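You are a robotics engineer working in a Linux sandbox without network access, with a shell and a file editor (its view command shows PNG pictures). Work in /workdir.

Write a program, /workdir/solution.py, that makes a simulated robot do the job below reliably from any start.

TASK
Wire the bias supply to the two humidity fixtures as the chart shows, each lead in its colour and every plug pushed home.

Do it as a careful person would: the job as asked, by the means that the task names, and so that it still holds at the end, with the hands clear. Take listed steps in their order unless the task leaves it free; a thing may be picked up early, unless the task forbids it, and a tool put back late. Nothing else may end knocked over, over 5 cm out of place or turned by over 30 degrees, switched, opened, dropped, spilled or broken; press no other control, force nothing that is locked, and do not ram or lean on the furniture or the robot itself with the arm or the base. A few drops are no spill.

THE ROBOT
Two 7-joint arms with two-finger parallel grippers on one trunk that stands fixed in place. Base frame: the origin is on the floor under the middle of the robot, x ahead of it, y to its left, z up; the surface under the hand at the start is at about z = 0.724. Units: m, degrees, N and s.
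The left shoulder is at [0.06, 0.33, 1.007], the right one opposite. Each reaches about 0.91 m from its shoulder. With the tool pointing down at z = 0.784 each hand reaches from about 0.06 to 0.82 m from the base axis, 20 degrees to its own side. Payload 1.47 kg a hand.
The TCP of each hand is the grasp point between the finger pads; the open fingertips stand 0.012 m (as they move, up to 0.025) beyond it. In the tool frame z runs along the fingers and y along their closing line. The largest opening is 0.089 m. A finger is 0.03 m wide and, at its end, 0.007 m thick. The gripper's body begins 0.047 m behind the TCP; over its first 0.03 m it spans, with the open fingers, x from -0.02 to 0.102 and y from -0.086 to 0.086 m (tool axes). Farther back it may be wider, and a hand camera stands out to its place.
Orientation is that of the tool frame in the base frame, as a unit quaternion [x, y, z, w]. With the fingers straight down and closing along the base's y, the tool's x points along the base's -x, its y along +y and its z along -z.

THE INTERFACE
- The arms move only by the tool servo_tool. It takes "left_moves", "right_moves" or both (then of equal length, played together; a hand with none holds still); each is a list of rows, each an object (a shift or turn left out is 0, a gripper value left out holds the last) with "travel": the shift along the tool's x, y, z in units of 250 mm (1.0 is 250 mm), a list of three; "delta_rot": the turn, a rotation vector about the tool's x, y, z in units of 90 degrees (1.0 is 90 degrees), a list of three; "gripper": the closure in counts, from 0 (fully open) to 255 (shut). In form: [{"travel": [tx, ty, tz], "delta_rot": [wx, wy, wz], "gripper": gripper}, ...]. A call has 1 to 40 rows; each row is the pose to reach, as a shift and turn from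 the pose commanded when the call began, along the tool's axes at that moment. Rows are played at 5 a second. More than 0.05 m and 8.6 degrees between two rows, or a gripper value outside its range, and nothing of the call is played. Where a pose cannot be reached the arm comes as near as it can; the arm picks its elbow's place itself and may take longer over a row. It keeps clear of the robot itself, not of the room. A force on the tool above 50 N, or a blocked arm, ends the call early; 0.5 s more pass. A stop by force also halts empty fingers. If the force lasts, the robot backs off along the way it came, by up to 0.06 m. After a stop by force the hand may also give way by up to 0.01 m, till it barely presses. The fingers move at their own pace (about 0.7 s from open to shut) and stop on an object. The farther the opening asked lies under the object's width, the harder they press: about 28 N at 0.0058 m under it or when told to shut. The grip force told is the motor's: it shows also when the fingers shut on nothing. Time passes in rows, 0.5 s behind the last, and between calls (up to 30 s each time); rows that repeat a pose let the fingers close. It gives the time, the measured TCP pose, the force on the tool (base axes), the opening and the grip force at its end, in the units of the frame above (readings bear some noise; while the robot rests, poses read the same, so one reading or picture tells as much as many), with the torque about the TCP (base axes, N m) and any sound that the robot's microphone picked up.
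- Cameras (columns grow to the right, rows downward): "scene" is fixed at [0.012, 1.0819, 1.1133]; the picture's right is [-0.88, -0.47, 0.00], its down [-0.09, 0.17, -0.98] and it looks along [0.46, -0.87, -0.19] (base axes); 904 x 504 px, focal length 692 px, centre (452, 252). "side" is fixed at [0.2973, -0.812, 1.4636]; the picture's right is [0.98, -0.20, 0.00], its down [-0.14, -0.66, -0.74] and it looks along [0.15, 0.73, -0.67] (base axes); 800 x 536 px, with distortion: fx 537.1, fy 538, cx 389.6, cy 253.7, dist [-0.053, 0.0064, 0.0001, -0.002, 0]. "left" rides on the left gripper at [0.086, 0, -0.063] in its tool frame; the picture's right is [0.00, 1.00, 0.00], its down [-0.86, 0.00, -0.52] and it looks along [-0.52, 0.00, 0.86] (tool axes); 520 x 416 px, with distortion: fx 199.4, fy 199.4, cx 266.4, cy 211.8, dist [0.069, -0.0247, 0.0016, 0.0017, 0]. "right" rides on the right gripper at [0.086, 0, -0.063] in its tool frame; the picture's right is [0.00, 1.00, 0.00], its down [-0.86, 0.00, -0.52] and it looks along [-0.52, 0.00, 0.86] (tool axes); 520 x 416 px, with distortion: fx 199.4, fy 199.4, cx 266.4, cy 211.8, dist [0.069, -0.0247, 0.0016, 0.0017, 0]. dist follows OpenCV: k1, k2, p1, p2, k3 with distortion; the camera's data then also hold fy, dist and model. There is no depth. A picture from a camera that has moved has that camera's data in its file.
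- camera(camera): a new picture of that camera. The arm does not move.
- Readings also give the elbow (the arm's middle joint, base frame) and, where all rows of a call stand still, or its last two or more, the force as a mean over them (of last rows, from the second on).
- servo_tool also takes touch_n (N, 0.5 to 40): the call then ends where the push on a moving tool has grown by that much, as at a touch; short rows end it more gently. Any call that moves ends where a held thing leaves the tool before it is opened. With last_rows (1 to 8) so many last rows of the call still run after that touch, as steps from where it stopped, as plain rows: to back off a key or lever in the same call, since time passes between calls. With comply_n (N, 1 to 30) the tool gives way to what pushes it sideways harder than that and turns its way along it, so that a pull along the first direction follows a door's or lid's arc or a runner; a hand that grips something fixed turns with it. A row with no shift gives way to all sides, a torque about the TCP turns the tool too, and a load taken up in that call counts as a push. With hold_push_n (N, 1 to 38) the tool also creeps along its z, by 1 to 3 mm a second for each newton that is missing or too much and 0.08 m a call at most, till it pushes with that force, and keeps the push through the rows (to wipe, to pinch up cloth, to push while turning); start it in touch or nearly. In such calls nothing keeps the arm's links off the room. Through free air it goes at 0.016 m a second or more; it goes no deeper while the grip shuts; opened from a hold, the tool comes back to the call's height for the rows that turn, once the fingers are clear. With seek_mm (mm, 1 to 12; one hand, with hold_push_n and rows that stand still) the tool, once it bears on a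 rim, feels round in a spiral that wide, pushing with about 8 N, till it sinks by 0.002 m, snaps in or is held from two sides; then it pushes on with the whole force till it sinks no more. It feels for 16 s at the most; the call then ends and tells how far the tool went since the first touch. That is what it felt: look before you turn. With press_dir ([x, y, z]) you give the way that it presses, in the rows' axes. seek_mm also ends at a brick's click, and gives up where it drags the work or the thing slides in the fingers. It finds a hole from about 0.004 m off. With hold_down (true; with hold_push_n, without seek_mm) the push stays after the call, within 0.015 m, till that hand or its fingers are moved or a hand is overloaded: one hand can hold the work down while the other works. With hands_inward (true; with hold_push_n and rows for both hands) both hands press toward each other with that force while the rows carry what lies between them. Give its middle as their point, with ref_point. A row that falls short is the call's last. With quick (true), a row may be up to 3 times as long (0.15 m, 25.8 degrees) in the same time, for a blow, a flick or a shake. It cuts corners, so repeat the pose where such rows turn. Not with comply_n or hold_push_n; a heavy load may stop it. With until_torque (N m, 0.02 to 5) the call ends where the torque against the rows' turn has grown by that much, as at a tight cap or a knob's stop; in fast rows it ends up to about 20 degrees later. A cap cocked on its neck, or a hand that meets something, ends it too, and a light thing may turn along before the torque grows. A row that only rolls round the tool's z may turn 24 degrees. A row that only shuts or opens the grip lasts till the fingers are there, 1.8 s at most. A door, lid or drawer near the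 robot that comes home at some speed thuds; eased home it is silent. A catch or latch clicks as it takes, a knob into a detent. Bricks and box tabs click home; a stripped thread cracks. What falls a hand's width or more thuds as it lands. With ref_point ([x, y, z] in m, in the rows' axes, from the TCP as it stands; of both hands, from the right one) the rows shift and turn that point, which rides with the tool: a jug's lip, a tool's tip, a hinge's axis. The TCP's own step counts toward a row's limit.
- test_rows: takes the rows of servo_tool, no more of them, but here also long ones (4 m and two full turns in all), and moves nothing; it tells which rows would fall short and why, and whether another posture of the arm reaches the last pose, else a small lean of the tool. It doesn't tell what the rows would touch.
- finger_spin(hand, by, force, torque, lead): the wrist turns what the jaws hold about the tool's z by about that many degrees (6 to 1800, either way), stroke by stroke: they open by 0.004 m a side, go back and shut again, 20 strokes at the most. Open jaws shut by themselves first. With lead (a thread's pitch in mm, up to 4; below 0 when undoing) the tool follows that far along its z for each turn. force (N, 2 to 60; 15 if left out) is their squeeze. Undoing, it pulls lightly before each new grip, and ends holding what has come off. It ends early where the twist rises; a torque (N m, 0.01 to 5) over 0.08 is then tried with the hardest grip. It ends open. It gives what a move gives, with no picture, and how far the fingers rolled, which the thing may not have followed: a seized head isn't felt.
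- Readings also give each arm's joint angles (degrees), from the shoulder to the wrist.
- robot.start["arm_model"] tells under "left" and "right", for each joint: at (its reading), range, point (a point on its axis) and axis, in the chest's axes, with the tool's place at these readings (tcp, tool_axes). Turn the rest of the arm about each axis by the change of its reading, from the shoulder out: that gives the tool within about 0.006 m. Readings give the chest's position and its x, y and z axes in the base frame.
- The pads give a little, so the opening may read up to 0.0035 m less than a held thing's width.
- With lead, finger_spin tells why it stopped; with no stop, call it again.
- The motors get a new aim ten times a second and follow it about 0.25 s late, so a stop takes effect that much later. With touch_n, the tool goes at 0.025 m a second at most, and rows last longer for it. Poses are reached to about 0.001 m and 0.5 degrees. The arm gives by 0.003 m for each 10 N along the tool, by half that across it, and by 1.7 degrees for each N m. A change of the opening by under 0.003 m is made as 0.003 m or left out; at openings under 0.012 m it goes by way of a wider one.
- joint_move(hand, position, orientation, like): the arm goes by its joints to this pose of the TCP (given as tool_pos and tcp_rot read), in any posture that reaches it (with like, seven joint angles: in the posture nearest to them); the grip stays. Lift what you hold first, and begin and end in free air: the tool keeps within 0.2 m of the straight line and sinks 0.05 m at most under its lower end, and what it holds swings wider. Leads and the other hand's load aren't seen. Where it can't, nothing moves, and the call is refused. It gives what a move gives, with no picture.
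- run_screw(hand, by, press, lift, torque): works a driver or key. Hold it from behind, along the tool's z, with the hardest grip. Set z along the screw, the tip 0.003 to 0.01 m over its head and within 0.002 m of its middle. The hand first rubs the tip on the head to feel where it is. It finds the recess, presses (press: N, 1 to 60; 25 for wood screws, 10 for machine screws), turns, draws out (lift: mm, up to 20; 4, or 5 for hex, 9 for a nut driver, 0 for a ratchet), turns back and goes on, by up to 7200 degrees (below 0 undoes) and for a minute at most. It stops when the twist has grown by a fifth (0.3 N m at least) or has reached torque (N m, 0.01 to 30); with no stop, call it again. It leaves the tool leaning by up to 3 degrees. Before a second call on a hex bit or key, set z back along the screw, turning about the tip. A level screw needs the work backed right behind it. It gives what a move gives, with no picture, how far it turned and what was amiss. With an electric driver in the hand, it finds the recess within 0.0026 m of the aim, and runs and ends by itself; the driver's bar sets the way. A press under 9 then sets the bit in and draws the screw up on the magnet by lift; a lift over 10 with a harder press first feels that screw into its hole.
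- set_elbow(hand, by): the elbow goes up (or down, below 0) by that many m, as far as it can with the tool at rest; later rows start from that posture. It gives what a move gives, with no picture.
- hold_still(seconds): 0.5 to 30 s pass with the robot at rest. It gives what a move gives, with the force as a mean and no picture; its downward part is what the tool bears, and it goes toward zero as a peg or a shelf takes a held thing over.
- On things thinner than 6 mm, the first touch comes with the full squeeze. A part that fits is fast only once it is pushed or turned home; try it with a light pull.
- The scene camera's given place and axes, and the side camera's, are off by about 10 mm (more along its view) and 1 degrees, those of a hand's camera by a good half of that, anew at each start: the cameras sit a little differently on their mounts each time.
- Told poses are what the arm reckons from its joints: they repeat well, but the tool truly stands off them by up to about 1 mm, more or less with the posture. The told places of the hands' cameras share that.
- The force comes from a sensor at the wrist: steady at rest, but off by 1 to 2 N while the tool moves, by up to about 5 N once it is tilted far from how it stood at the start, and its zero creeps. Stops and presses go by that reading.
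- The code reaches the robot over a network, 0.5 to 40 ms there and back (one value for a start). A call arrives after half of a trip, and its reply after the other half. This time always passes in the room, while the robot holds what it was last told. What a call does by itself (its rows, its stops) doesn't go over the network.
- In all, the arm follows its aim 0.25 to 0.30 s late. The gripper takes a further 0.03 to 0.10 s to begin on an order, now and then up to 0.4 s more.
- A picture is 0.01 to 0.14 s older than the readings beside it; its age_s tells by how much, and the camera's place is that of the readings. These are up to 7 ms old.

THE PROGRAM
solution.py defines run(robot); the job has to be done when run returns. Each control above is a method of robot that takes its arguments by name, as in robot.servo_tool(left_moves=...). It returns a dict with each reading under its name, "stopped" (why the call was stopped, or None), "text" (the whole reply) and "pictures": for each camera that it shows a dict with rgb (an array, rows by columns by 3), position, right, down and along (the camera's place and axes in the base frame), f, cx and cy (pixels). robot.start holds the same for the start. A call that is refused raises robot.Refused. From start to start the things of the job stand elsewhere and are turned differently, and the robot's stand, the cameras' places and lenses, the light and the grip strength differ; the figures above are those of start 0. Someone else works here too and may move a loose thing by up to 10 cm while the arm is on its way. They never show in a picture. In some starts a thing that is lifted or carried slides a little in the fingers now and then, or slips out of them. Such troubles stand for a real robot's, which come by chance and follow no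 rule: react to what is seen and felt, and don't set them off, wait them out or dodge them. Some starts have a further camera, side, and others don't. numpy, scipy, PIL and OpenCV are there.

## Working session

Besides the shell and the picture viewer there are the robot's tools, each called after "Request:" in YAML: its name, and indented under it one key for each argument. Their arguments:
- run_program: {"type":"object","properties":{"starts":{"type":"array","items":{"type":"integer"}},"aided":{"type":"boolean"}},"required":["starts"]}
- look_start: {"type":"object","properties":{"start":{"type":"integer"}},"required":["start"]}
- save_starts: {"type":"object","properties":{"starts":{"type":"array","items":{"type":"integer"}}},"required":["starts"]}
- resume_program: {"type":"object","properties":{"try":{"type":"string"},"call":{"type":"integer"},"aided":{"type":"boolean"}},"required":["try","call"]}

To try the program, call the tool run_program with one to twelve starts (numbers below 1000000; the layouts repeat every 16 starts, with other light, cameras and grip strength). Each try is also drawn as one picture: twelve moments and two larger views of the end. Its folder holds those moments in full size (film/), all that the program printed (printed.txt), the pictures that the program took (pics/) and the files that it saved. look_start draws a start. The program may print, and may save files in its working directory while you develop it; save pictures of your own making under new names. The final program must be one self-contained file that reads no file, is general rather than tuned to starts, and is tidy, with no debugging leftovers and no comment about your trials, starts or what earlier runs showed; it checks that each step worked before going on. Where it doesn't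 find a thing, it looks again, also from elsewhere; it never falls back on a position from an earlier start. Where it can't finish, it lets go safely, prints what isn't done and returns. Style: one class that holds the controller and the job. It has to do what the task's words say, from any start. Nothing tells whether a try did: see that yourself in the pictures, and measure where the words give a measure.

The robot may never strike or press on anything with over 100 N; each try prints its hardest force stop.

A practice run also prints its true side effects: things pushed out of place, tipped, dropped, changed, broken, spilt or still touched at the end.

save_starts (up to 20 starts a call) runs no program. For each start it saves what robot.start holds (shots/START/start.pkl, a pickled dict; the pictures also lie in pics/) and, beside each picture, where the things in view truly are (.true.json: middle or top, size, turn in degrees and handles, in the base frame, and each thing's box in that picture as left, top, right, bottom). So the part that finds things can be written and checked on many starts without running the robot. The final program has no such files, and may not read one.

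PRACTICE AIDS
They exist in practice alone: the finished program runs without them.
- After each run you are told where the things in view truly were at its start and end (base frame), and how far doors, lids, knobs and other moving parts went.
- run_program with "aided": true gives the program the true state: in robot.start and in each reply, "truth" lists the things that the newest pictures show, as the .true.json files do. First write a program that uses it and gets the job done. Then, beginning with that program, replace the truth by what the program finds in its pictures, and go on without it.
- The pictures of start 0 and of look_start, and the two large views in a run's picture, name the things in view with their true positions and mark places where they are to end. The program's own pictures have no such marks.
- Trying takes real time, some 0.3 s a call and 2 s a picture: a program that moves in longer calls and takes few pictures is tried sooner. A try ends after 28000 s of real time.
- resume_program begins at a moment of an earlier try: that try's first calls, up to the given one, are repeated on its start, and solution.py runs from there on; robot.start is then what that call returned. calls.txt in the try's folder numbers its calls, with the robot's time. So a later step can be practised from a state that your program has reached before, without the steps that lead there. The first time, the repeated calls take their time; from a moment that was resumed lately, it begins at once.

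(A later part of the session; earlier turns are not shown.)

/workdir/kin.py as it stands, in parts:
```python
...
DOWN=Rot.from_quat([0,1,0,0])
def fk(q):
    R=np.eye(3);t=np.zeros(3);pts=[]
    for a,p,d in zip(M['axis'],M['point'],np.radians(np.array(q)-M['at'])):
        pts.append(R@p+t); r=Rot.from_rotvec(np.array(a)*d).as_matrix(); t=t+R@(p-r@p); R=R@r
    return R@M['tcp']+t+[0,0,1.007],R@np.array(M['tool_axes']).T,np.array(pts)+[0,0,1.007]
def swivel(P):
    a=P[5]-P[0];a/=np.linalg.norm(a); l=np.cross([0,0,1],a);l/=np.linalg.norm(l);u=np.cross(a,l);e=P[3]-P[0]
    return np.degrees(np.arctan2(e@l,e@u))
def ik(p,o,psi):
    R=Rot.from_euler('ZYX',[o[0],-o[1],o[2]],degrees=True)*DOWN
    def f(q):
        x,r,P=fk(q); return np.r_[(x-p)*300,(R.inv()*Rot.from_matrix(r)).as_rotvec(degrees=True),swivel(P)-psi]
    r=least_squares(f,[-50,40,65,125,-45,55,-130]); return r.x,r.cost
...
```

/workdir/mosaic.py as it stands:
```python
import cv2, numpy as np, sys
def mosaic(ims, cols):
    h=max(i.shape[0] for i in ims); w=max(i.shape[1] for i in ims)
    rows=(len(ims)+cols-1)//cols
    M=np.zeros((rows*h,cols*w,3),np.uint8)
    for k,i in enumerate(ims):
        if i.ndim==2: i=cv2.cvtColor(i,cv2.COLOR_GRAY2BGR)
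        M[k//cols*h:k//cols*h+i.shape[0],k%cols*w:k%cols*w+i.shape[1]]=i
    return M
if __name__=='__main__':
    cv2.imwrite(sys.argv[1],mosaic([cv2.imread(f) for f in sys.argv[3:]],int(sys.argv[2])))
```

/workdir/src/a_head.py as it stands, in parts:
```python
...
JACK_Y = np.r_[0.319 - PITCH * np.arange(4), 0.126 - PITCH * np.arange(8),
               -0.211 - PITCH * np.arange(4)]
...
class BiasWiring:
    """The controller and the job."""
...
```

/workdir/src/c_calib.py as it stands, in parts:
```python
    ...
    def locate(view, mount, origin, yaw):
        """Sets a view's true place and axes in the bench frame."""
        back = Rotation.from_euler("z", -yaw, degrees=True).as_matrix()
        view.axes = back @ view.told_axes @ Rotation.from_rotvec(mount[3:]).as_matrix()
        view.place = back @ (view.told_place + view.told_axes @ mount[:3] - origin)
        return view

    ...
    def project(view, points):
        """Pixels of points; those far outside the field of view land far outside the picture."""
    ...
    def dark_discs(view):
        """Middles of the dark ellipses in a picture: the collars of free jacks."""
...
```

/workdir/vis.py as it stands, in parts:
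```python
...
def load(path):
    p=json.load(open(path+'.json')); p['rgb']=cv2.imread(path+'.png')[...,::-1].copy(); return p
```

```bash
cd /workdir; cat > off.py <<'E'
import pickle,glob,json,sys,os
parts=sorted(glob.glob('/workdir/src/[a-z]_*.py'))
exec(''.join(open(p).read() for p in parts))
from mosaic import mosaic
np.set_printoptions(suppress=True,linewidth=200,precision=4)
class Fake:
    start=pickle.load(open('/workdir/shots/0/start.pkl','rb'))
    class Refused(Exception): pass
W=BiasWiring(Fake())
def V(run,i):
    d=pickle.load(open(f'/workdir/runs/{run}/v{i:03d}.pkl','rb')); v=SimpleNamespace(**d); v.rgb=v.rgb.astype(np.float32)
    return W.locate(v,*v.cal)
def bgr(a): return np.ascontiguousarray(np.clip(a,0,255).astype(np.uint8)[...,::-1])
def Z(im,x0,y0,w,h,s): return cv2.resize(im[y0:y0+h,x0:x0+w],None,fx=s,fy=s,interpolation=cv2.INTER_CUBIC)
E
python3 - <<'E'
from off import *
for s in (9,6,7,13,3):
    run=f'006_start{s}'
    vs=[V(run,i) for i in list(range(7))+list(range(10,17))]
    cal={'left':V(run,7),'right':V(run,17)}
    for v in vs:
        v.discs=W.dark_discs(v); c=cal[v.hand]; W.locate(v,*c.cal)
        d=np.linalg.norm(W.project(v,c.jacks)[:,None]-v.discs[None],axis=2); v.pairs=np.nonzero(d<5)
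    o,y=cal['left'].cal[1:]
    def f(x):
        return np.concatenate([(W.project(W.locate(v,x[:6] if v.hand=='left' else x[6:12],o,y),x[12:].reshape(16,3)[v.pairs[0]])-v.discs[v.pairs[1]]).ravel() for v in vs])
    r=least_squares(f,np.r_[cal['left'].cal[0],cal['right'].cal[0],cal['left'].jacks.ravel()],x_scale='jac')
    J=r.x[12:].reshape(16,3).copy(); J[:,1]-=JACK_Y; J[:,2]+=o[2]-0.042
    print(s,r.fun.std().round(2),(r.x[[0,1,2,6,7,8]]*1000).round(1)); print((J.T*1000).round(1))
E
python3 - <<'E'
from kin import *
def go(q,p,o):
    x0,R0,_=fk(q); R0=Rot.from_matrix(R0); R=Rot.from_euler('ZYX',[o[0],-o[1],o[2]],degrees=True)*DOWN
    w=(R*R0.inv()).as_rotvec(); q=np.array(q,float)
    for k in np.linspace(0,1,40).tolist()+[1,1]:
        x,r,_=fk(q); e=np.r_[x0+(p-x0)*k-x,(Rot.from_rotvec(w*k)*R0*Rot.from_matrix(r).inv()).as_rotvec()]
        J=np.array([np.r_[(a[0]-x),Rot.from_matrix(a[1]@r.T).as_rotvec()]/0.1 for a in [fk(q+0.1*np.eye(7)[i]) for i in range(7)]]).T
        q+=np.linalg.pinv(J)@e
    return q
q=go([-103,35,110,126,-35,71,-137],[0.44,0.04,0.93],(0,18,0)); print(q.round(),swivel(fk(q)[2]),swivel(fk([-78, 8, 120, 132, -29, 42, -118])[2]))
q=go([-48,26,62,122,-29,53,-101],[0.56,0.038,0.838],(7.8,0,0)); print(q.round(),'obs -13 48 58 93 -42 68 -117',swivel(fk(q)[2]))
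for psi in (35,50,60):
    q=ik([0.48,0.33,0.96],(15,0,0),psi)[0]; print(psi,q.round()); out=[]
    for p,o in [([0.44,0.04,0.93],(0,18,0)),([0.52,0.05,0.87],(-19,18,0)),([0.52,-0.03,0.87],(0,12,-22)),([0.52,-0.09,0.87],(0,12,22)),([0.53,-0.13,0.87],(31,15,0)),([0.56,-0.16,0.83],(0,0,0)),([0.56,0,0.83],(0,0,0))]+[([0.5,0.25,0.9],(0,-12,0)),([0.5,0.25,0.75],(20,0,0)),([0.6,-0.1,0.79],(0,0,0))]*4:
        q=go(q,p,o); out.append(round(swivel(fk(q)[2])))
    print(out)
E
```

```text
9 0.44 [-6.3  0.3  0.5  2.2  1.   6. ]
[[ -0.9  -0.5  -0.4   0.1   1.    1.8   1.9   2.5   2.6   2.8   2.8   3.7   4.5   5.    5.5   5.3]
 [  1.    1.    1.1   1.1   0.6   0.7   0.3  -0.1  -0.2  -0.1  -0.4  -1.1  -1.1  -1.1  -1.4  -0.8]
 [718.3 718.5 718.8 718.5 718.4 718.  718.  717.9 718.1 718.1 718.4 718.  718.2 718.2 718.  718.8]]
6 0.47 [ 5.2 -0.5 12.9  0.4 -3.5  5.4]
[[  0.8   0.8   1.2   1.    0.6   0.4  -0.1  -0.2  -0.2  -0.2  -0.4  -1.5  -0.8  -0.8  -0.8  -0.6]
 [  1.5   1.4   1.3   1.4   1.3   0.8   0.5   0.6   0.5   0.5   0.5   0.5   0.6   0.5   0.5   1. ]
 [716.3 716.8 716.7 716.3 716.1 716.4 716.  716.  715.9 716.  716.1 716.3 716.1 716.1 715.9 715. ]]
7 0.32 [7.9 1.4 4.4 6.1 1.8 1.4]
[[ -0.1  -0.1  -0.2  -0.3  -0.3  -0.3  -0.2  -0.4  -0.5  -0.5  -0.6  -0.3  -0.4  -0.4  -0.1   0.7]
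 [  0.2   0.1   0.    0.1   0.1   0.   -0.3   0.    0.3   0.4   0.4   0.2   0.6   0.9   0.6   0.3]
 [713.7 713.6 713.8 713.7 713.4 713.4 713.3 713.3 713.4 713.3 713.5 713.1 713.2 713.2 712.9 712.7]]
13 0.21 [ 2.7 -4.9 -5.3  2.3  2.6  8.2]
[[  0.4   0.3  -0.3  -0.4  -0.8  -0.8  -0.8  -0.9  -1.   -1.1  -0.9  -1.   -1.5  -1.5  -1.8  -2.9]
 [ -0.   -0.1  -0.1   0.   -0.   -0.1  -0.2  -0.1  -0.    0.   -0.2  -0.1  -0.1  -0.3  -0.3   0.7]
 [717.9 717.9 718.3 718.2 718.3 718.3 718.1 718.1 718.1 718.2 717.9 718.1 718.4 718.3 718.4 719.2]]
3 0.16 [ 8.7  1.9 -7.8 -5.8  2.8 -6.2]
[[ -0.    0.   -0.2  -0.3  -0.3  -0.3  -0.2  -0.3  -0.4  -0.6  -0.3  -0.4  -0.4  -0.6  -0.6  -0.7]
 [ -0.3  -0.3  -0.2  -0.1  -0.3  -0.3  -0.2  -0.3  -0.3  -0.2  -0.3  -0.2  -0.2  -0.2  -0.2  -0. ]
 [722.2 722.2 722.2 722.2 722.2 722.2 722.  722.  722.  722.  721.8 721.8 721.9 721.9 721.9 722.1]]
[ -78.    8.  120.  132.  -29.   42. -118.] 7.772570663066595 7.494116862022841
[ -15.   46.   58.   97.  -43.   63. -116.] obs -13 48 58 93 -42 68 -117 37.859693947933394
35 [-100.   32.  110.  126.  -32.   70. -139.]
[7, -12, -11, -37, -37, -29, -24, -13, -19, -28, -11, -17, -26, -10, -16, -24, -9, -15, -22]
50 [ -92.   45.  109.  125.  -43.   77. -130.]
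[22, 31, 39, 36, 35, 48, 42, 38, 32, 48, 39, 33, 48, 40, 34, 49, 41, 35, 50]
60 [ -88.   53.  109.  124.  -50.   84. -125.]
[36, 45, 52, 44, 45, 56, 53, 53, 47, 58, 56, 50, 60, 59, 53, 63, 62, 57, 65]
```

```bash
cd /workdir && ls && ls src runs && cat src/a_head.py src/b_motion.py src/c_calib.py
```

```text
ba.py
exp_base.py
jacks.py
kin.py
mosaic.py
my
off.py
pics
runs
shots
show.py
solution.py
src
start0
vis.py
runs:
002_start0
003_start0
003_start11
003_start8
004_start0
005_start0
006_start11
006_start13
006_start15
006_start3
006_start4
006_start6
006_start7
006_start9

src:
a_head.py
b_motion.py
c_calib.py
dev_base.py
dev_collect.py
"""Wires the bias supply to the two humidity fixtures with eight banana leads.

The work is planned in the bench frame: its origin is on the bench top under the middle of the
row of jacks, x points into the panels, y to the left and z up. A hand's pose is
(x, y, z, yaw, pitch, roll) in m and degrees; with all angles 0 the fingers point down and a
held plug points along x.
"""
from types import SimpleNamespace

import cv2
import numpy as np
from scipy import ndimage
from scipy.optimize import least_squares
from scipy.spatial.transform import Rotation

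# The chart: supply output, lead colour, fixture jack.
CHART = [("1", "red", "A1"), ("2", "black", "A2"), ("5", "yellow", "A3"), ("6", "blue", "A4"),
         ("3", "yellow", "B1"), ("4", "blue", "B2"), ("7", "red", "B3"), ("8", "black", "B4")]
COLOURS = ("red", "yellow", "blue", "black")

# The instruments: their jacks from left to right, and the box that each belongs to.
JACKS = "A1 A2 A3 A4 1 2 3 4 5 6 7 8 B1 B2 B3 B4".split()
PITCH = 0.036
JACK_Y = np.r_[0.319 - PITCH * np.arange(4), 0.126 - PITCH * np.arange(8),
               -0.211 - PITCH * np.arange(4)]
JACK_Z = 0.042
JACK_BOX = np.repeat([0, 1, 2], [4, 8, 4])

# The robot.
SIDE = {"left": 1, "right": -1}
OTHER = {"left": "right", "right": "left"}
SHOULDER = np.array([0.06, 0.33])
DOWN = Rotation.from_quat([0, 1, 0, 0])
FULL_GAP = 0.0888
REST_BEARING = {"left": 5.0, "right": -30.0}
REST_JOINTS = np.array([-100.0, 32.0, 110.0, 126.0, -32.0, 70.0, -139.0])


def heading(yaw):
    """The level unit vector at a yaw in degrees."""
    return np.array([np.cos(np.radians(yaw)), np.sin(np.radians(yaw))])


def wrap(angle):
    """An angle in degrees, brought into [-180, 180)."""
    return (angle + 180.0) % 360.0 - 180.0


def attitude(pose):
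    """The rotation of the tool frame at a pose."""
    return Rotation.from_euler("ZYX", [pose[3], -pose[4], pose[5]], degrees=True) * DOWN


def pose_at(xy, z, yaw=0.0, pitch=0.0, roll=0.0):
    return np.array([xy[0], xy[1], z, yaw, pitch, roll], float)


class BiasWiring:
    """The controller and the job."""

    def __init__(self, robot):
        self.robot = robot
        self.reply = robot.start
        self.arms = {hand: SimpleNamespace(origin=np.zeros(3), yaw=0.0, mount=np.zeros(6),
                                           jacks=None, sense=0, aim=np.zeros(6), resting=False)
                     for hand in SIDE}
        for hand in SIDE:
            self.arms[hand].aim = self.measured(hand)

    # ------------------------------------------------------------------ moving

    def to_base(self, hand, pose):
        arm = self.arms[hand]
        turn = Rotation.from_euler("z", arm.yaw, degrees=True)
        return np.r_[arm.origin + turn.apply(pose[:3]), pose[3] + arm.yaw, pose[4:]]

    def to_bench(self, hand, pose):
        arm = self.arms[hand]
        turn = Rotation.from_euler("z", -arm.yaw, degrees=True)
        return np.r_[turn.apply(pose[:3] - arm.origin), pose[3] - arm.yaw, pose[4:]]

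    def set_frame(self, hand, origin, yaw):
        """Places the bench frame as this arm reckons it."""
        arm = self.arms[hand]
        aim = self.to_base(hand, arm.aim)
        arm.origin, arm.yaw = np.array(origin), yaw
        arm.aim = self.to_bench(hand, aim)

    def measured(self, hand):
        turn = Rotation.from_quat(self.reply[hand + "_tcp_rot"]) * DOWN.inv()
        yaw, pitch, roll = turn.as_euler("ZYX", degrees=True)
        pose = self.to_bench(hand, np.r_[self.reply[hand + "_tool_pos"], yaw, -pitch, roll])
        near = self.arms[hand].aim[3]
        pose[3] = near + wrap(pose[3] - near)
        return pose

    def force(self, hand):
        turn = Rotation.from_euler("z", -self.arms[hand].yaw, degrees=True)
        return turn.apply(self.reply[hand + "_force"])

    def gap(self, hand):
        return self.reply[hand + "_finger_gap"]

    def move(self, hand, *poses, gap=None, step=0.04, loaded=False, **options):
        """Takes a hand straight through the poses; tells whether it got there unstopped.

        `gap` is the opening to take on the way. `loaded` marks a move that ends in contact,
        where the measured pose says nothing about the commanded one.
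        """
        arm = self.arms[hand]
        path = [arm.aim]
        for pose in poses:
            start, change = path[-1], pose - path[-1]
            count = max(np.linalg.norm(change[:3]) / step, np.abs(change[3:]).sum() / 8.0, 1)
            count = int(np.ceil(count))
            path += [start + change * k / count for k in range(1, count + 1)]
        for first in range(1, len(path), 40):
            part = path[first:first + 40]
            back = attitude(arm.aim).inv()
            rows = [{"travel": (back.apply(pose[:3] - arm.aim[:3]) / 0.25).tolist(),
                     "delta_rot": ((back * attitude(pose)).as_rotvec(degrees=True) / 90).tolist()}
                    for pose in part]
            if gap is not None:
                rows[0]["gripper"] = int(np.clip(round(255 * (1 - gap / FULL_GAP)), 0, 255))
            self.reply = self.robot.servo_tool(**{hand + "_moves": rows}, **options)
            now = self.measured(hand)
            if self.reply["stopped"] or "out of reach" in self.reply["text"]:
                arm.aim = now
                return False
            arm.aim = part[-1].copy()
            if not loaded:
                miss = now - arm.aim
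                far = np.linalg.norm(miss[:3]) > 0.003 or np.abs(miss[3:]).max() > 1.0
                arm.aim += miss * (1.0 if far else 0.3)
        return True

    def rest(self, hand, sense):
        """Brings an arm to its resting place with its elbow to the left (sense 1) or right (-1).

        The last joint's end stop lies near the working direction, so the elbow's side decides
        which way the hand can turn freely.
        """
        arm, side, bearing = self.arms[hand], SIDE[hand], REST_BEARING[hand]
        pose = pose_at(SHOULDER * [1, side] + 0.42 * heading(bearing), 0.96, bearing + 15 * sense)
        like = REST_JOINTS.copy()
        like[::2] *= side * sense
        like[0] -= side * bearing
        self.reply = self.robot.joint_move(hand=hand, position=pose[:3].tolist(),
                                           orientation=attitude(pose).as_quat().tolist(),
                                           like=like.tolist())
        arm.aim = self.to_bench(hand, pose)
        arm.sense, arm.resting = sense, True

    # ------------------------------------------------------------------ cameras

    def shoot(self, hand):
        """A picture from a hand camera, with the camera's told pose in the base frame."""
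        data = self.robot.camera(camera=hand)["pictures"][hand]
        axes = np.array([data["right"], data["down"], data["along"]], float).T
        lens = np.array([[data["f"], 0, data["cx"]], [0, data.get("fy", data["f"]), data["cy"]],
                         [0, 0, 1]], float)
        return SimpleNamespace(hand=hand, rgb=np.asarray(data["rgb"], np.float32), lens=lens,
                               dist=np.array(data.get("dist", np.zeros(5)), float),
                               told_axes=Rotation.from_matrix(axes).as_matrix(),
                               told_place=np.array(data["position"], float),
                               tool=self.measured(hand), gap=self.gap(hand))

    @staticmethod
    def locate(view, mount, origin, yaw):
        """Sets a view's true place and axes in the bench frame."""
        back = Rotation.from_euler("z", -yaw, degrees=True).as_matrix()
        view.axes = back @ view.told_axes @ Rotation.from_rotvec(mount[3:]).as_matrix()
        view.place = back @ (view.told_place + view.told_axes @ mount[:3] - origin)
        return view

    def look(self, hand):
        arm = self.arms[hand]
        return self.locate(self.shoot(hand), arm.mount, arm.origin, arm.yaw)

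    @staticmethod
    def project(view, points):
        """Pixels of points; those far outside the field of view land far outside the picture."""
        local = (np.asarray(points) - view.place) @ view.axes
        depth = np.maximum(local[..., 2], 1e-3)
        x, y = np.clip(local[..., 0] / depth, -1.6, 1.6), np.clip(local[..., 1] / depth, -1.3, 1.3)
        k1, k2, p1, p2, k3 = view.dist
        r2 = x * x + y * y
        scale = 1 + r2 * (k1 + r2 * (k2 + r2 * k3))
        u = x * scale + 2 * p1 * x * y + p2 * (r2 + 2 * x * x)
        v = y * scale + p1 * (r2 + 2 * y * y) + 2 * p2 * x * y
        return np.stack([u, v], -1) * view.lens.diagonal()[:2] + view.lens[:2, 2]

    @staticmethod
    def rays(view, pixels):
        flat = cv2.undistortPoints(np.array(pixels, float).reshape(-1, 1, 2), view.lens, view.dist)
        return np.c_[flat[:, 0], np.ones(len(flat))] @ view.axes.T

    # ------------------------------------------------------------------ finding the jacks

    @staticmethod
    def dark_discs(view):
        """Middles of the dark ellipses in a picture: the collars of free jacks."""
        grey = cv2.GaussianBlur(cv2.cvtColor(view.rgb, cv2.COLOR_RGB2GRAY), (0, 0), 0.6)
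        ground = cv2.morphologyEx(grey, cv2.MORPH_CLOSE, np.ones((27, 27), np.uint8))
        dark = cv2.resize(grey / np.maximum(ground, 1), None, fx=3, fy=3) < 0.62
        found = []
        for rim in cv2.findContours(dark.astype(np.uint8), cv2.RETR_LIST, cv2.CHAIN_APPROX_NONE)[0]:
            if not 150 < -cv2.contourArea(rim, True) < 9000:
                continue
            middle, size, turn = cv2.fitEllipse(rim)
            spokes = (rim[:, 0] - middle) @ np.c_[heading(turn), heading(turn + 90)]
            if size[0] > 0.3 * size[1] and np.linalg.norm(2 * spokes / size, axis=1).std() < 0.05:
                found.append((np.array(middle) - 1) / 3)
        return np.reshape(found, (-1, 2))

    def match_row(self, view, height, middle_y, leeway):
        """Finds the row's pattern among a view's discs, its middle within `leeway` of `middle_y`.

        Gives the row's middle and yaw and the (jack, disc) pairs, or None where it is unsure.
        """
        if len(view.discs) < 6:
            return None
        rays = self.rays(view, view.discs)
        spots = rays[:, :2] * ((height - view.place[2]) / np.minimum(rays[:, 2:], -1e-3))
        yaws = np.arange(-35.0, 35.0, 0.5)
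        depths = heading(yaws).T @ spots.T
        votes = np.exp(-0.5 * ((depths[:, :, None] - depths[:, None, :]) / 0.003) ** 2)
        i, j = np.unravel_index(votes.sum(2).argmax(), depths.shape)
        members = np.flatnonzero(votes[i, j] > 0.3)
        across = heading(yaws[i] + 90)
        ahead = view.place[:2] + depths[i, j] * heading(yaws[i])
        scales = np.arange(0.8, 1.2, 0.005)
        shifts = (middle_y - ahead[1]) / across[1] + np.arange(-leeway, leeway, 0.002)
        along = scales[:, None, None] * (spots[members] @ across) - shifts[None, :, None]
        misses = np.abs(along[..., None] - JACK_Y)
        scores = np.exp(-0.5 * (misses.min(3) / 0.005) ** 2).sum(2)
        a, b = np.unravel_index(scores.argmax(), scores.shape)
        rival = scores[:, np.abs(shifts - shifts[b]) > 0.025].max(initial=0)
        if scores[a, b] < max(5.5, rival + 0.6):
            return None
        middle = view.place + scales[a] * (np.r_[ahead, height] - view.place)
        middle[:2] += shifts[b] * across
        pairs = [(miss.argmin(), disc) for disc, miss in zip(members, misses[a, b])
                 if miss.min() < 0.006]
        return SimpleNamespace(middle=middle, yaw=yaws[i], pairs=pairs)

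    def adjust(self, hand, views):
        """Fits the camera's mount and the jacks' places to the views; tells if the fit is good."""
        arm = self.arms[hand]

        def jacks_of(x):
            row = np.c_[np.zeros(16), JACK_Y, JACK_Z + x[10] * JACK_Y]
            return row + x[11:].reshape(3, 3)[JACK_BOX]

        def misses(x):
            out = [x[:3] / 0.02, x[3:6] / 0.04, x[10:11] / 0.005, x[11:] / 0.001]
            for view in views:
                if view.pairs:
                    jack, disc = np.transpose(view.pairs)
                    self.locate(view, x[:6], x[6:9], x[9])
                    out.append((self.project(view, jacks_of(x)[jack]) - view.discs[disc]).ravel())
            return np.concatenate(out)

        x = np.r_[arm.mount, arm.origin, arm.yaw, np.zeros(10)]
        for reach in (4.0, 2.0, 1.0):
            x = least_squares(misses, x, loss="soft_l1", f_scale=0.5, x_scale="jac").x
            for view in views:
                pixels = self.project(self.locate(view, x[:6], x[6:9], x[9]), jacks_of(x))
                apart = np.linalg.norm(pixels[:, None] - view.discs[None], axis=2)
                view.pairs = list(zip(*np.nonzero(apart < reach)))
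        if sum(len(view.pairs) >= 5 for view in views) < 6:
            return False
        arm.mount, arm.jacks = x[:6], jacks_of(x)
        self.set_frame(hand, x[6:9], x[9])
        return True

    def calibrate(self, hand):
        """Finds the jacks with a hand's camera and, from several sides, how that camera sits."""
        side = SIDE[hand]
        for x, y in ((0.44, 0.16), (0.42, 0.08), (0.46, 0.24), (0.38, 0.0), (0.36, 0.2)):
            self.move(hand, pose_at((x, side * y - 0.12), 0.93, pitch=18), gap=FULL_GAP)
            view = self.look(hand)
            view.discs = self.dark_discs(view)
            row = self.match_row(view, 0.76, -0.12, 0.2)
            if row and len(row.pairs) >= 10:
                break
        else:
            return False
        view.pairs, views = row.pairs, [view]
        self.set_frame(hand, row.middle - [0, 0, JACK_Z], row.yaw)
        stations = np.array([(-0.11, 0.26, 0.15, -15, 18, 0), (-0.11, 0.18, 0.15, 5, 12, -22),
                             (-0.11, 0.12, 0.15, 5, 12, 22), (-0.10, 0.08, 0.14, 35, 15, 0),
                             (-0.07, 0.05, 0.11, 0, 0, 0), (-0.07, 0.22, 0.11, 0, 0, 0)])
        for shift in (0.0, 0.02):
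            for station in stations + shift * np.array([-1, -1, 1, 0, 0, 0]):
                self.move(hand, station * [1, side, 1, side, 1, side])
                view = self.look(hand)
                view.discs = self.dark_discs(view)
                row = self.match_row(view, JACK_Z, 0.0, 0.03)
                view.pairs = row.pairs if row else []
                views.append(view)
            if self.adjust(hand, views):
                return True
        return False
```

```bash
cd /workdir && cat src/dev_base.py src/dev_collect.py off.py kin.py && nproc && free -g
```

```text
import pickle, time, os
LOG=open('log.txt','w')
np.set_printoptions(suppress=True,linewidth=200,precision=4)
def log(*a): print(*a,file=LOG,flush=True)
def mm(p): return '['+' '.join(f'{v:.1f}' for v in np.r_[np.array(p[:3])*1000,p[3:]])+']'
class Dev(BiasWiring):
    n=0; calls=0
    def move(s,hand,*poses,**kw):
        ok=super().move(hand,*poses,**kw); r=s.reply; s.calls+=1
        log(f"  #{s.calls} t{r['time']} {hand[0]} {mm(poses[-1])} err {mm(s.measured(hand)-poses[-1])} gap {s.gap(hand)*1000:.1f} F {np.round(s.force(hand),1).tolist()} q {np.round(r[hand+'_joint angles']).astype(int).tolist()}",r.get('heard',''),(r['stopped'] or '')[:90],'OUT' if 'out of reach' in r['text'] else '')
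        return ok
    def rest(s,hand,sense):
        o=super().rest(hand,sense); r=s.reply; s.calls+=1
        log(f"  #{s.calls} t{r['time']} rest {hand} {sense} q {np.round(r[hand+'_joint angles']).astype(int).tolist()}"); return o
    def shoot(s,hand):
        v=super().shoot(hand); a=s.arms[hand]; s.calls+=1
        d=dict(vars(v)); d['rgb']=v.rgb.astype(np.uint8); d['cal']=(a.mount,a.origin,a.yaw); d['jacks']=a.jacks
        pickle.dump(d,open(f'v{s.n:03d}.pkl','wb')); log(f'  #{s.calls} view {s.n} {hand}'); s.n+=1
        return v
    def adjust(s,hand,views):
        pre=[len(v.pairs) for v in views]
        ok=super().adjust(hand,views); a=s.arms[hand]
        log('adjust',hand,ok,pre,[len(v.pairs) for v in views],'mount',mm(a.mount[:3]),'origin',mm(a.origin),round(a.yaw,2))
        return ok
def run(robot):
    j=Dev(robot); t=time.time()
    for h in SIDE: j.rest(h,SIDE[h])
    for h in SIDE:
        s=SIDE[h]
        if j.calibrate(h):
            j.move(h,pose_at((-0.12,s*0.2),0.19,pitch=-12),gap=0); j.look(h)
            j.move(h,pose_at((-0.08,s*0.28),0.125,pitch=-12)); j.look(h)
            j.move(h,pose_at((-0.08,s*0.10),0.125,pitch=-12)); j.look(h)
            j.move(h,pose_at((-0.14,s*0.3),0.2))
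        j.rest(h,-s if h=='right' else s)
    log('real',time.time()-t)
import pickle,glob,json,sys,os
parts=sorted(glob.glob('/workdir/src/[a-z]_*.py'))
exec(''.join(open(p).read() for p in parts))
from mosaic import mosaic
np.set_printoptions(suppress=True,linewidth=200,precision=4)
class Fake:
    start=pickle.load(open('/workdir/shots/0/start.pkl','rb'))
    class Refused(Exception): pass
W=BiasWiring(Fake())
def V(run,i):
    d=pickle.load(open(f'/workdir/runs/{run}/v{i:03d}.pkl','rb')); v=SimpleNamespace(**d); v.rgb=v.rgb.astype(np.float32)
    return W.locate(v,*v.cal)
def bgr(a): return np.ascontiguousarray(np.clip(a,0,255).astype(np.uint8)[...,::-1])
def Z(im,x0,y0,w,h,s): return cv2.resize(im[y0:y0+h,x0:x0+w],None,fx=s,fy=s,interpolation=cv2.INTER_CUBIC)
import numpy as np,pickle
from scipy.spatial.transform import Rotation as Rot
from scipy.optimize import least_squares
M=pickle.load(open('/workdir/shots/0/start.pkl','rb'))['arm_model']['left']
DOWN=Rot.from_quat([0,1,0,0])
def fk(q):
    R=np.eye(3);t=np.zeros(3);pts=[]
    for a,p,d in zip(M['axis'],M['point'],np.radians(np.array(q)-M['at'])):
        pts.append(R@p+t); r=Rot.from_rotvec(np.array(a)*d).as_matrix(); t=t+R@(p-r@p); R=R@r
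    return R@M['tcp']+t+[0,0,1.007],R@np.array(M['tool_axes']).T,np.array(pts)+[0,0,1.007]
def swivel(P):
    a=P[5]-P[0];a/=np.linalg.norm(a); l=np.cross([0,0,1],a);l/=np.linalg.norm(l);u=np.cross(a,l);e=P[3]-P[0]
    return np.degrees(np.arctan2(e@l,e@u))
def ik(p,o,psi):
    R=Rot.from_euler('ZYX',[o[0],-o[1],o[2]],degrees=True)*DOWN
    def f(q):
        x,r,P=fk(q); return np.r_[(x-p)*300,(R.inv()*Rot.from_matrix(r)).as_rotvec(degrees=True),swivel(P)-psi]
    r=least_squares(f,[-50,40,65,125,-45,55,-130]); return r.x,r.cost
if __name__=='__main__':
    np.set_printoptions(suppress=True,linewidth=200)
    for psi in (30,45): print('home',psi,ik([0.38,0.38,0.98],(15,0,0),psi)[0].round(),fk(ik([0.38,0.38,0.98],(15,0,0),psi)[0])[2][3].round(2))
    for r in (0.25,0.3,0.4,0.5,0.6,0.7,0.74,0.76):
        print(r,[(ik([0.06+r,0.33,0.745],(0,0,0),psi)[0].round().astype(int).tolist(),round(ik([0.06+r,0.33,0.745],(0,0,0),psi)[1])) for psi in (35,65)])
    for q in ([-45,40,61,119,-48,50,-128],[-71,30,95,128,-35,60,-136],[-11,52,55,90,-44,66,-118]): print(swivel(fk(q)[2]))
2
               total        used        free      shared  buff/cache   available
Mem:               3           0           3           0           0           3
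Swap:              0           0           0
```

```bash
cd /workdir && ls runs/006_start3 runs/006_start3/film && cat runs/006_start3/log.txt | cut -c1-220 && cat mosaic.py && ls shots/3 shots/3/pics && python -c "
import json;d=json.load(open('shots/3/pics/000_scene.true.json'));print(str(d)[:1500])"
```

```text
runs/006_start3:
calls.txt
film
film.png
log.txt
pics
printed.txt
solution.py
v000.pkl
v001.pkl
v002.pkl
v003.pkl
v004.pkl
v005.pkl
v006.pkl
v007.pkl
v008.pkl
v009.pkl
v010.pkl
v011.pkl
v012.pkl
v013.pkl
v014.pkl
v015.pkl
v016.pkl
v017.pkl
v018.pkl
v019.pkl

runs/006_start3/film:
00_0s.png
01_9s.png
02_15s.png
03_22s.png
04_27s.png
05_33s.png
06_33s.png
07_39s.png
08_45s.png
09_51s.png
10_60s.png
11_60s.png
  #1 t3.7 rest left 1 q [-102, 36, 109, 126, -35, 72, -136]
  #2 t8.7 rest right -1 q [-128, 35, 109, 126, -35, 71, -137]
  #3 t11.1 l [440.0 40.0 930.0 0.0 18.0 0.0] err [0.2 0.2 0.5 -0.2 0.1 0.3] gap 88.9 F [0.0, 0.2, 0.4] q [-78, 8, 120, 132, -29, 42, -118]   
  #4 view 0 left
  #5 t13.3 l [-110.0 260.0 150.0 -15.0 18.0 0.0] err [0.4 -0.8 0.3 0.1 0.0 -0.1] gap 88.9 F [-0.3, -0.2, 0.3] q [-91, 21, 112, 149, -49, 29, -130]   
  #6 view 1 left
  #7 t15.1 l [-110.0 180.0 150.0 5.0 12.0 -22.0] err [0.5 -0.1 -0.2 0.3 0.1 -0.0] gap 88.9 F [-0.3, -0.1, 0.4] q [-68, 20, 92, 147, -30, 13, -124]   
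  #8 view 2 left
  #9 t17.8 l [-110.0 120.0 150.0 5.0 12.0 22.0] err [-0.0 0.3 -0.5 0.0 -0.1 -0.1] gap 88.9 F [0.5, -0.5, -0.2] q [2, 32, 52, 105, -46, 77, -95]   
  #10 view 3 left
  #11 t19.8 l [-100.0 80.0 140.0 35.0 15.0 0.0] err [-0.9 0.4 -0.5 -0.3 -0.0 0.2] gap 88.9 F [0.2, -0.4, 0.3] q [0, 28, 50, 111, -44, 58, -67]   
  #12 view 4 left
  #13 t21.8 l [-70.0 50.0 110.0 0.0 0.0 0.0] err [-0.7 -0.2 0.0 0.0 -0.1 -0.1] gap 88.9 F [0.4, -0.2, -0.1] q [-5, 45, 55, 99, -42, 59, -110]   
  #14 view 5 left
  #15 t24.1 l [-70.0 220.0 110.0 0.0 0.0 0.0] err [0.4 -1.3 0.6 0.0 -0.0 0.0] gap 88.9 F [0.3, 0.1, 0.0] q [-38, 30, 66, 124, -37, 49, -124]   
  #16 view 6 left
adjust left True [15, 10, 12, 9, 8, 8, 0] [15, 10, 12, 9, 8, 8, 5] mount [8.7 2.0 -7.4] origin [576.3 -73.0 721.4] 5.39
  #17 t26.3 l [-120.0 200.0 190.0 0.0 -12.0 0.0] err [0.4 0.3 -0.3 -0.4 0.2 0.1] gap 0.0 F [0.6, -0.3, -0.4] q [-49, 27, 84, 119, -20, 69, -130]   
  #18 view 7 left
  #19 t27.4 l [-80.0 280.0 125.0 0.0 -12.0 0.0] err [-0.4 -0.0 -0.5 0.1 -0.1 -0.3] gap 0.0 F [0.6, -0.5, -0.3] q [-53, 32, 74, 123, -28, 63, -136]   
  #20 view 8 left
  #21 t29.8 l [-80.0 100.0 125.0 0.0 -12.0 0.0] err [0.6 1.2 0.3 0.1 0.0 -0.2] gap 0.0 F [0.6, -0.2, -0.6] q [-16, 44, 62, 101, -31, 68, -120]   
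  #22 view 9 left
  #23 t32.3 l [-140.0 300.0 200.0 0.0 0.0 0.0] err [-0.4 -0.3 0.3 -0.1 0.4 0.2] gap 0.0 F [0.3, -0.0, -0.2] q [-94, 36, 119, 140, -35, 64, -127]   
  #24 t33.5 rest left 1 q [-103, 35, 109, 126, -34, 71, -137]
  #25 t35.8 r [440.0 -280.0 930.0 0.0 18.0 0.0] err [-0.3 0.5 -0.2 -0.2 -0.1 -0.1] gap 88.9 F [0.0, 0.1, -0.3] q [-118, 40, 129, 151, -49, 48, -135]   
  #26 view 10 right
  #27 t37.2 r [-110.0 -260.0 150.0 15.0 18.0 -0.0] err [0.3 -0.5 -0.2 0.1 -0.1 -0.1] gap 88.9 F [-0.1, 0.3, 0.0] q [-102, 39, 96, 144, -56, 36, -166]   
  #28 view 11 right
  #29 t39.2 r [-110.0 -180.0 150.0 -5.0 12.0 22.0] err [-0.3 0.0 0.0 0.1 -0.2 0.0] gap 88.9 F [-0.1, 0.4, 0.4] q [-93, 45, 92, 143, -41, 35, -154]   
  #30 view 12 right
  #31 t41.2 r [-110.0 -120.0 150.0 -5.0 12.0 -22.0] err [0.2 0.0 0.4 -0.2 0.1 0.1] gap 88.9 F [0.0, 0.2, -0.1] q [-43, 12, 72, 131, -46, 56, -119]   
  #32 view 13 right
  #33 t43.2 r [-100.0 -80.0 140.0 -35.0 15.0 -0.0] err [-0.1 0.2 -0.2 0.0 -0.1 -0.1] gap 88.9 F [-0.2, 0.2, -0.1] q [-45, 11, 71, 134, -38, 39, -97]   
  #34 view 14 right
  #35 t45.1 r [-70.0 -50.0 110.0 -0.0 0.0 -0.0] err [0.0 0.0 0.3 0.2 0.1 -0.0] gap 88.9 F [-0.1, 0.0, -0.1] q [-36, 36, 66, 118, -42, 53, -133]   
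  #36 view 15 right
  #37 t46.7 r [-70.0 -220.0 110.0 -0.0 0.0 -0.0] err [-0.4 0.8 0.4 0.2 0.2 0.2] gap 88.9 F [0.1, 0.2, -0.1] q [-62, 34, 70, 124, -42, 51, -152]   
  #38 view 16 right
adjust right True [12, 11, 13, 8, 8, 9, 0] [12, 11, 13, 8, 8, 9, 4] mount [-5.9 3.0 -6.6] origin [575.8 -73.3 722.6] 5.34
  #39 t48.0 r [-120.0 -200.0 190.0 0.0 -12.0 0.0] err [-0.2 -0.1 -0.5 0.2 0.4 -0.0] gap 0.0 F [0.1, 0.1, 0.0] q [-74, 27, 88, 120, -26, 73, -158]   
  #40 view 17 right
  #41 t49.2 r [-80.0 -280.0 125.0 0.0 -12.0 0.0] err [-0.4 0.3 0.3 0.1 -0.1 0.2] gap 0.0 F [0.0, 0.4, 0.1] q [-63, 37, 69, 113, -36, 70, -162]   
  #42 view 18 right
  #43 t50.8 r [-80.0 -100.0 125.0 0.0 -12.0 0.0] err [0.6 -1.1 0.1 -0.2 -0.1 -0.1] gap 0.0 F [0.0, 0.0, -0.1] q [-42, 39, 69, 112, -34, 69, -143]   
  #44 view 19 right
  #45 t52.7 r [-140.0 -300.0 200.0 0.0 0.0 0.0] err [0.2 -0.2 -0.0 0.0 0.1 -0.0] gap 0.0 F [0.4, 0.1, 0.3] q [-106, 36, 107, 132, -38, 66, -163]   
  #46 t60.1 rest right 1 q [68, 35, -110, 126, 34, 71, 137]
real 76.44865584373474
import cv2, numpy as np, sys
def mosaic(ims, cols):
    h=max(i.shape[0] for i in ims); w=max(i.shape[1] for i in ims)
    rows=(len(ims)+cols-1)//cols
    M=np.zeros((rows*h,cols*w,3),np.uint8)
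    for k,i in enumerate(ims):
        if i.ndim==2: i=cv2.cvtColor(i,cv2.COLOR_GRAY2BGR)
        M[k//cols*h:k//cols*h+i.shape[0],k%cols*w:k%cols*w+i.shape[1]]=i
    return M
if __name__=='__main__':
    cv2.imwrite(sys.argv[1],mosaic([cv2.imread(f) for f in sys.argv[3:]],int(sys.argv[2])))
shots/3:
pics
start.pkl

shots/3/pics:
000_left.json
000_left.png
000_left.true.json
000_right.json
000_right.png
000_right.true.json
000_scene.json
000_scene.png
000_scene.true.json
000_side.json
000_side.png
000_side.true.json
{'time_s': 0.0, 'things': [{'name': 'red test lead', 'centre': [0.389, 0.303, 0.725], 'corners': [[0.483, 0.295, 0.728], [0.472, 0.349, 0.728], [0.316, 0.307, 0.724], [0.324, 0.268, 0.724]], 'top_z': 0.728, 'box': [315, 220, 394, 248]}, {'name': 'red banana plug', 'centre': [0.498, 0.355, 0.728], 'size': [0.012, 0.012, 0.056], 'yaw': -78.0, 'tilt': 90, 'foot_top_z': [0.722, 0.734], 'box': [380, 214, 402, 223]}, {'name': 'red banana plug', 'centre': [0.51, 0.3, 0.728], 'size': [0.012, 0.012, 0.056], 'yaw': -78.0, 'tilt': 90, 'foot_top_z': [0.722, 0.734], 'box': [393, 221, 415, 230]}, {'name': 'black test lead', 'centre': [0.322, 0.011, 0.725], 'corners': [[0.416, 0.021, 0.728], [0.406, 0.075, 0.728], [0.242, 0.001, 0.726], [0.261, -0.038, 0.729]], 'top_z': 0.729, 'box': [311, 276, 407, 324]}, {'name': 'black banana plug', 'centre': [0.431, 0.085, 0.728], 'size': [0.012, 0.012, 0.056], 'yaw': -68.0, 'tilt': 90, 'foot_top_z': [0.722, 0.734], 'box': [391, 266, 414, 278]}, {'name': 'black banana plug', 'centre': [0.441, 0.03, 0.728], 'size': [0.012, 0.012, 0.056], 'yaw': -69.0, 'tilt': 90, 'foot_top_z': [0.722, 0.734], 'box': [406, 277, 430, 290]}, {'name': 'yellow test lead', 'centre': [0.279, 0.117, 0.725], 'corners': [[0.377, 0.117, 0.728], [0.361, 0.17, 0.728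], [0.202, 0.117, 0.724], [0.216, 0.076, 0.724]], 'top_z': 0.728, 'box': [276, 260, 371, 300]}, {'name': 'yellow banana plug', 'centre': [0.387, 0.178, 0.728], 'size': [0.012, 0.012, 0.056], 'yaw': -73.0, 'tilt': 90, 'foot
```

View /workdir/start0/pics/000_side.png

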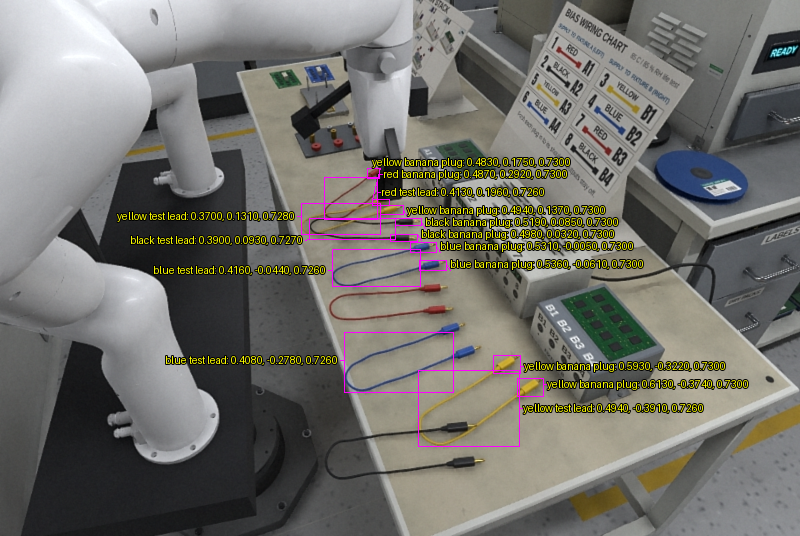

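```bash
cd /workdir && cat > t_rect.py <<'EOF'
from off import *
def rect(v,z=0.006,x0=-0.40,x1=0.06,y0=-0.5,y1=0.52,res=0.001):
    X,Y=np.meshgrid(np.arange(x1,x0,-res),np.arange(y1,y0,-res),indexing='ij')
    px=W.project(v,np.stack([X,Y,np.full_like(X,z)],-1)).astype(np.float32)
    return cv2.remap(v.rgb,px[...,0],px[...,1],cv2.INTER_CUBIC)
if __name__=='__main__':
    run=sys.argv[1]
    ims=[bgr(rect(V(run,i))) for i in (7,17)]
    cv2.imwrite('my/r.png',mosaic(ims,1))
    cv2.imwrite('my/r2.png',mosaic([bgr(V(run,i).rgb) for i in (7,8,9,17,18,19)],3))
EOF
python t_rect.py 006_start4
```

```text
(no output)
```

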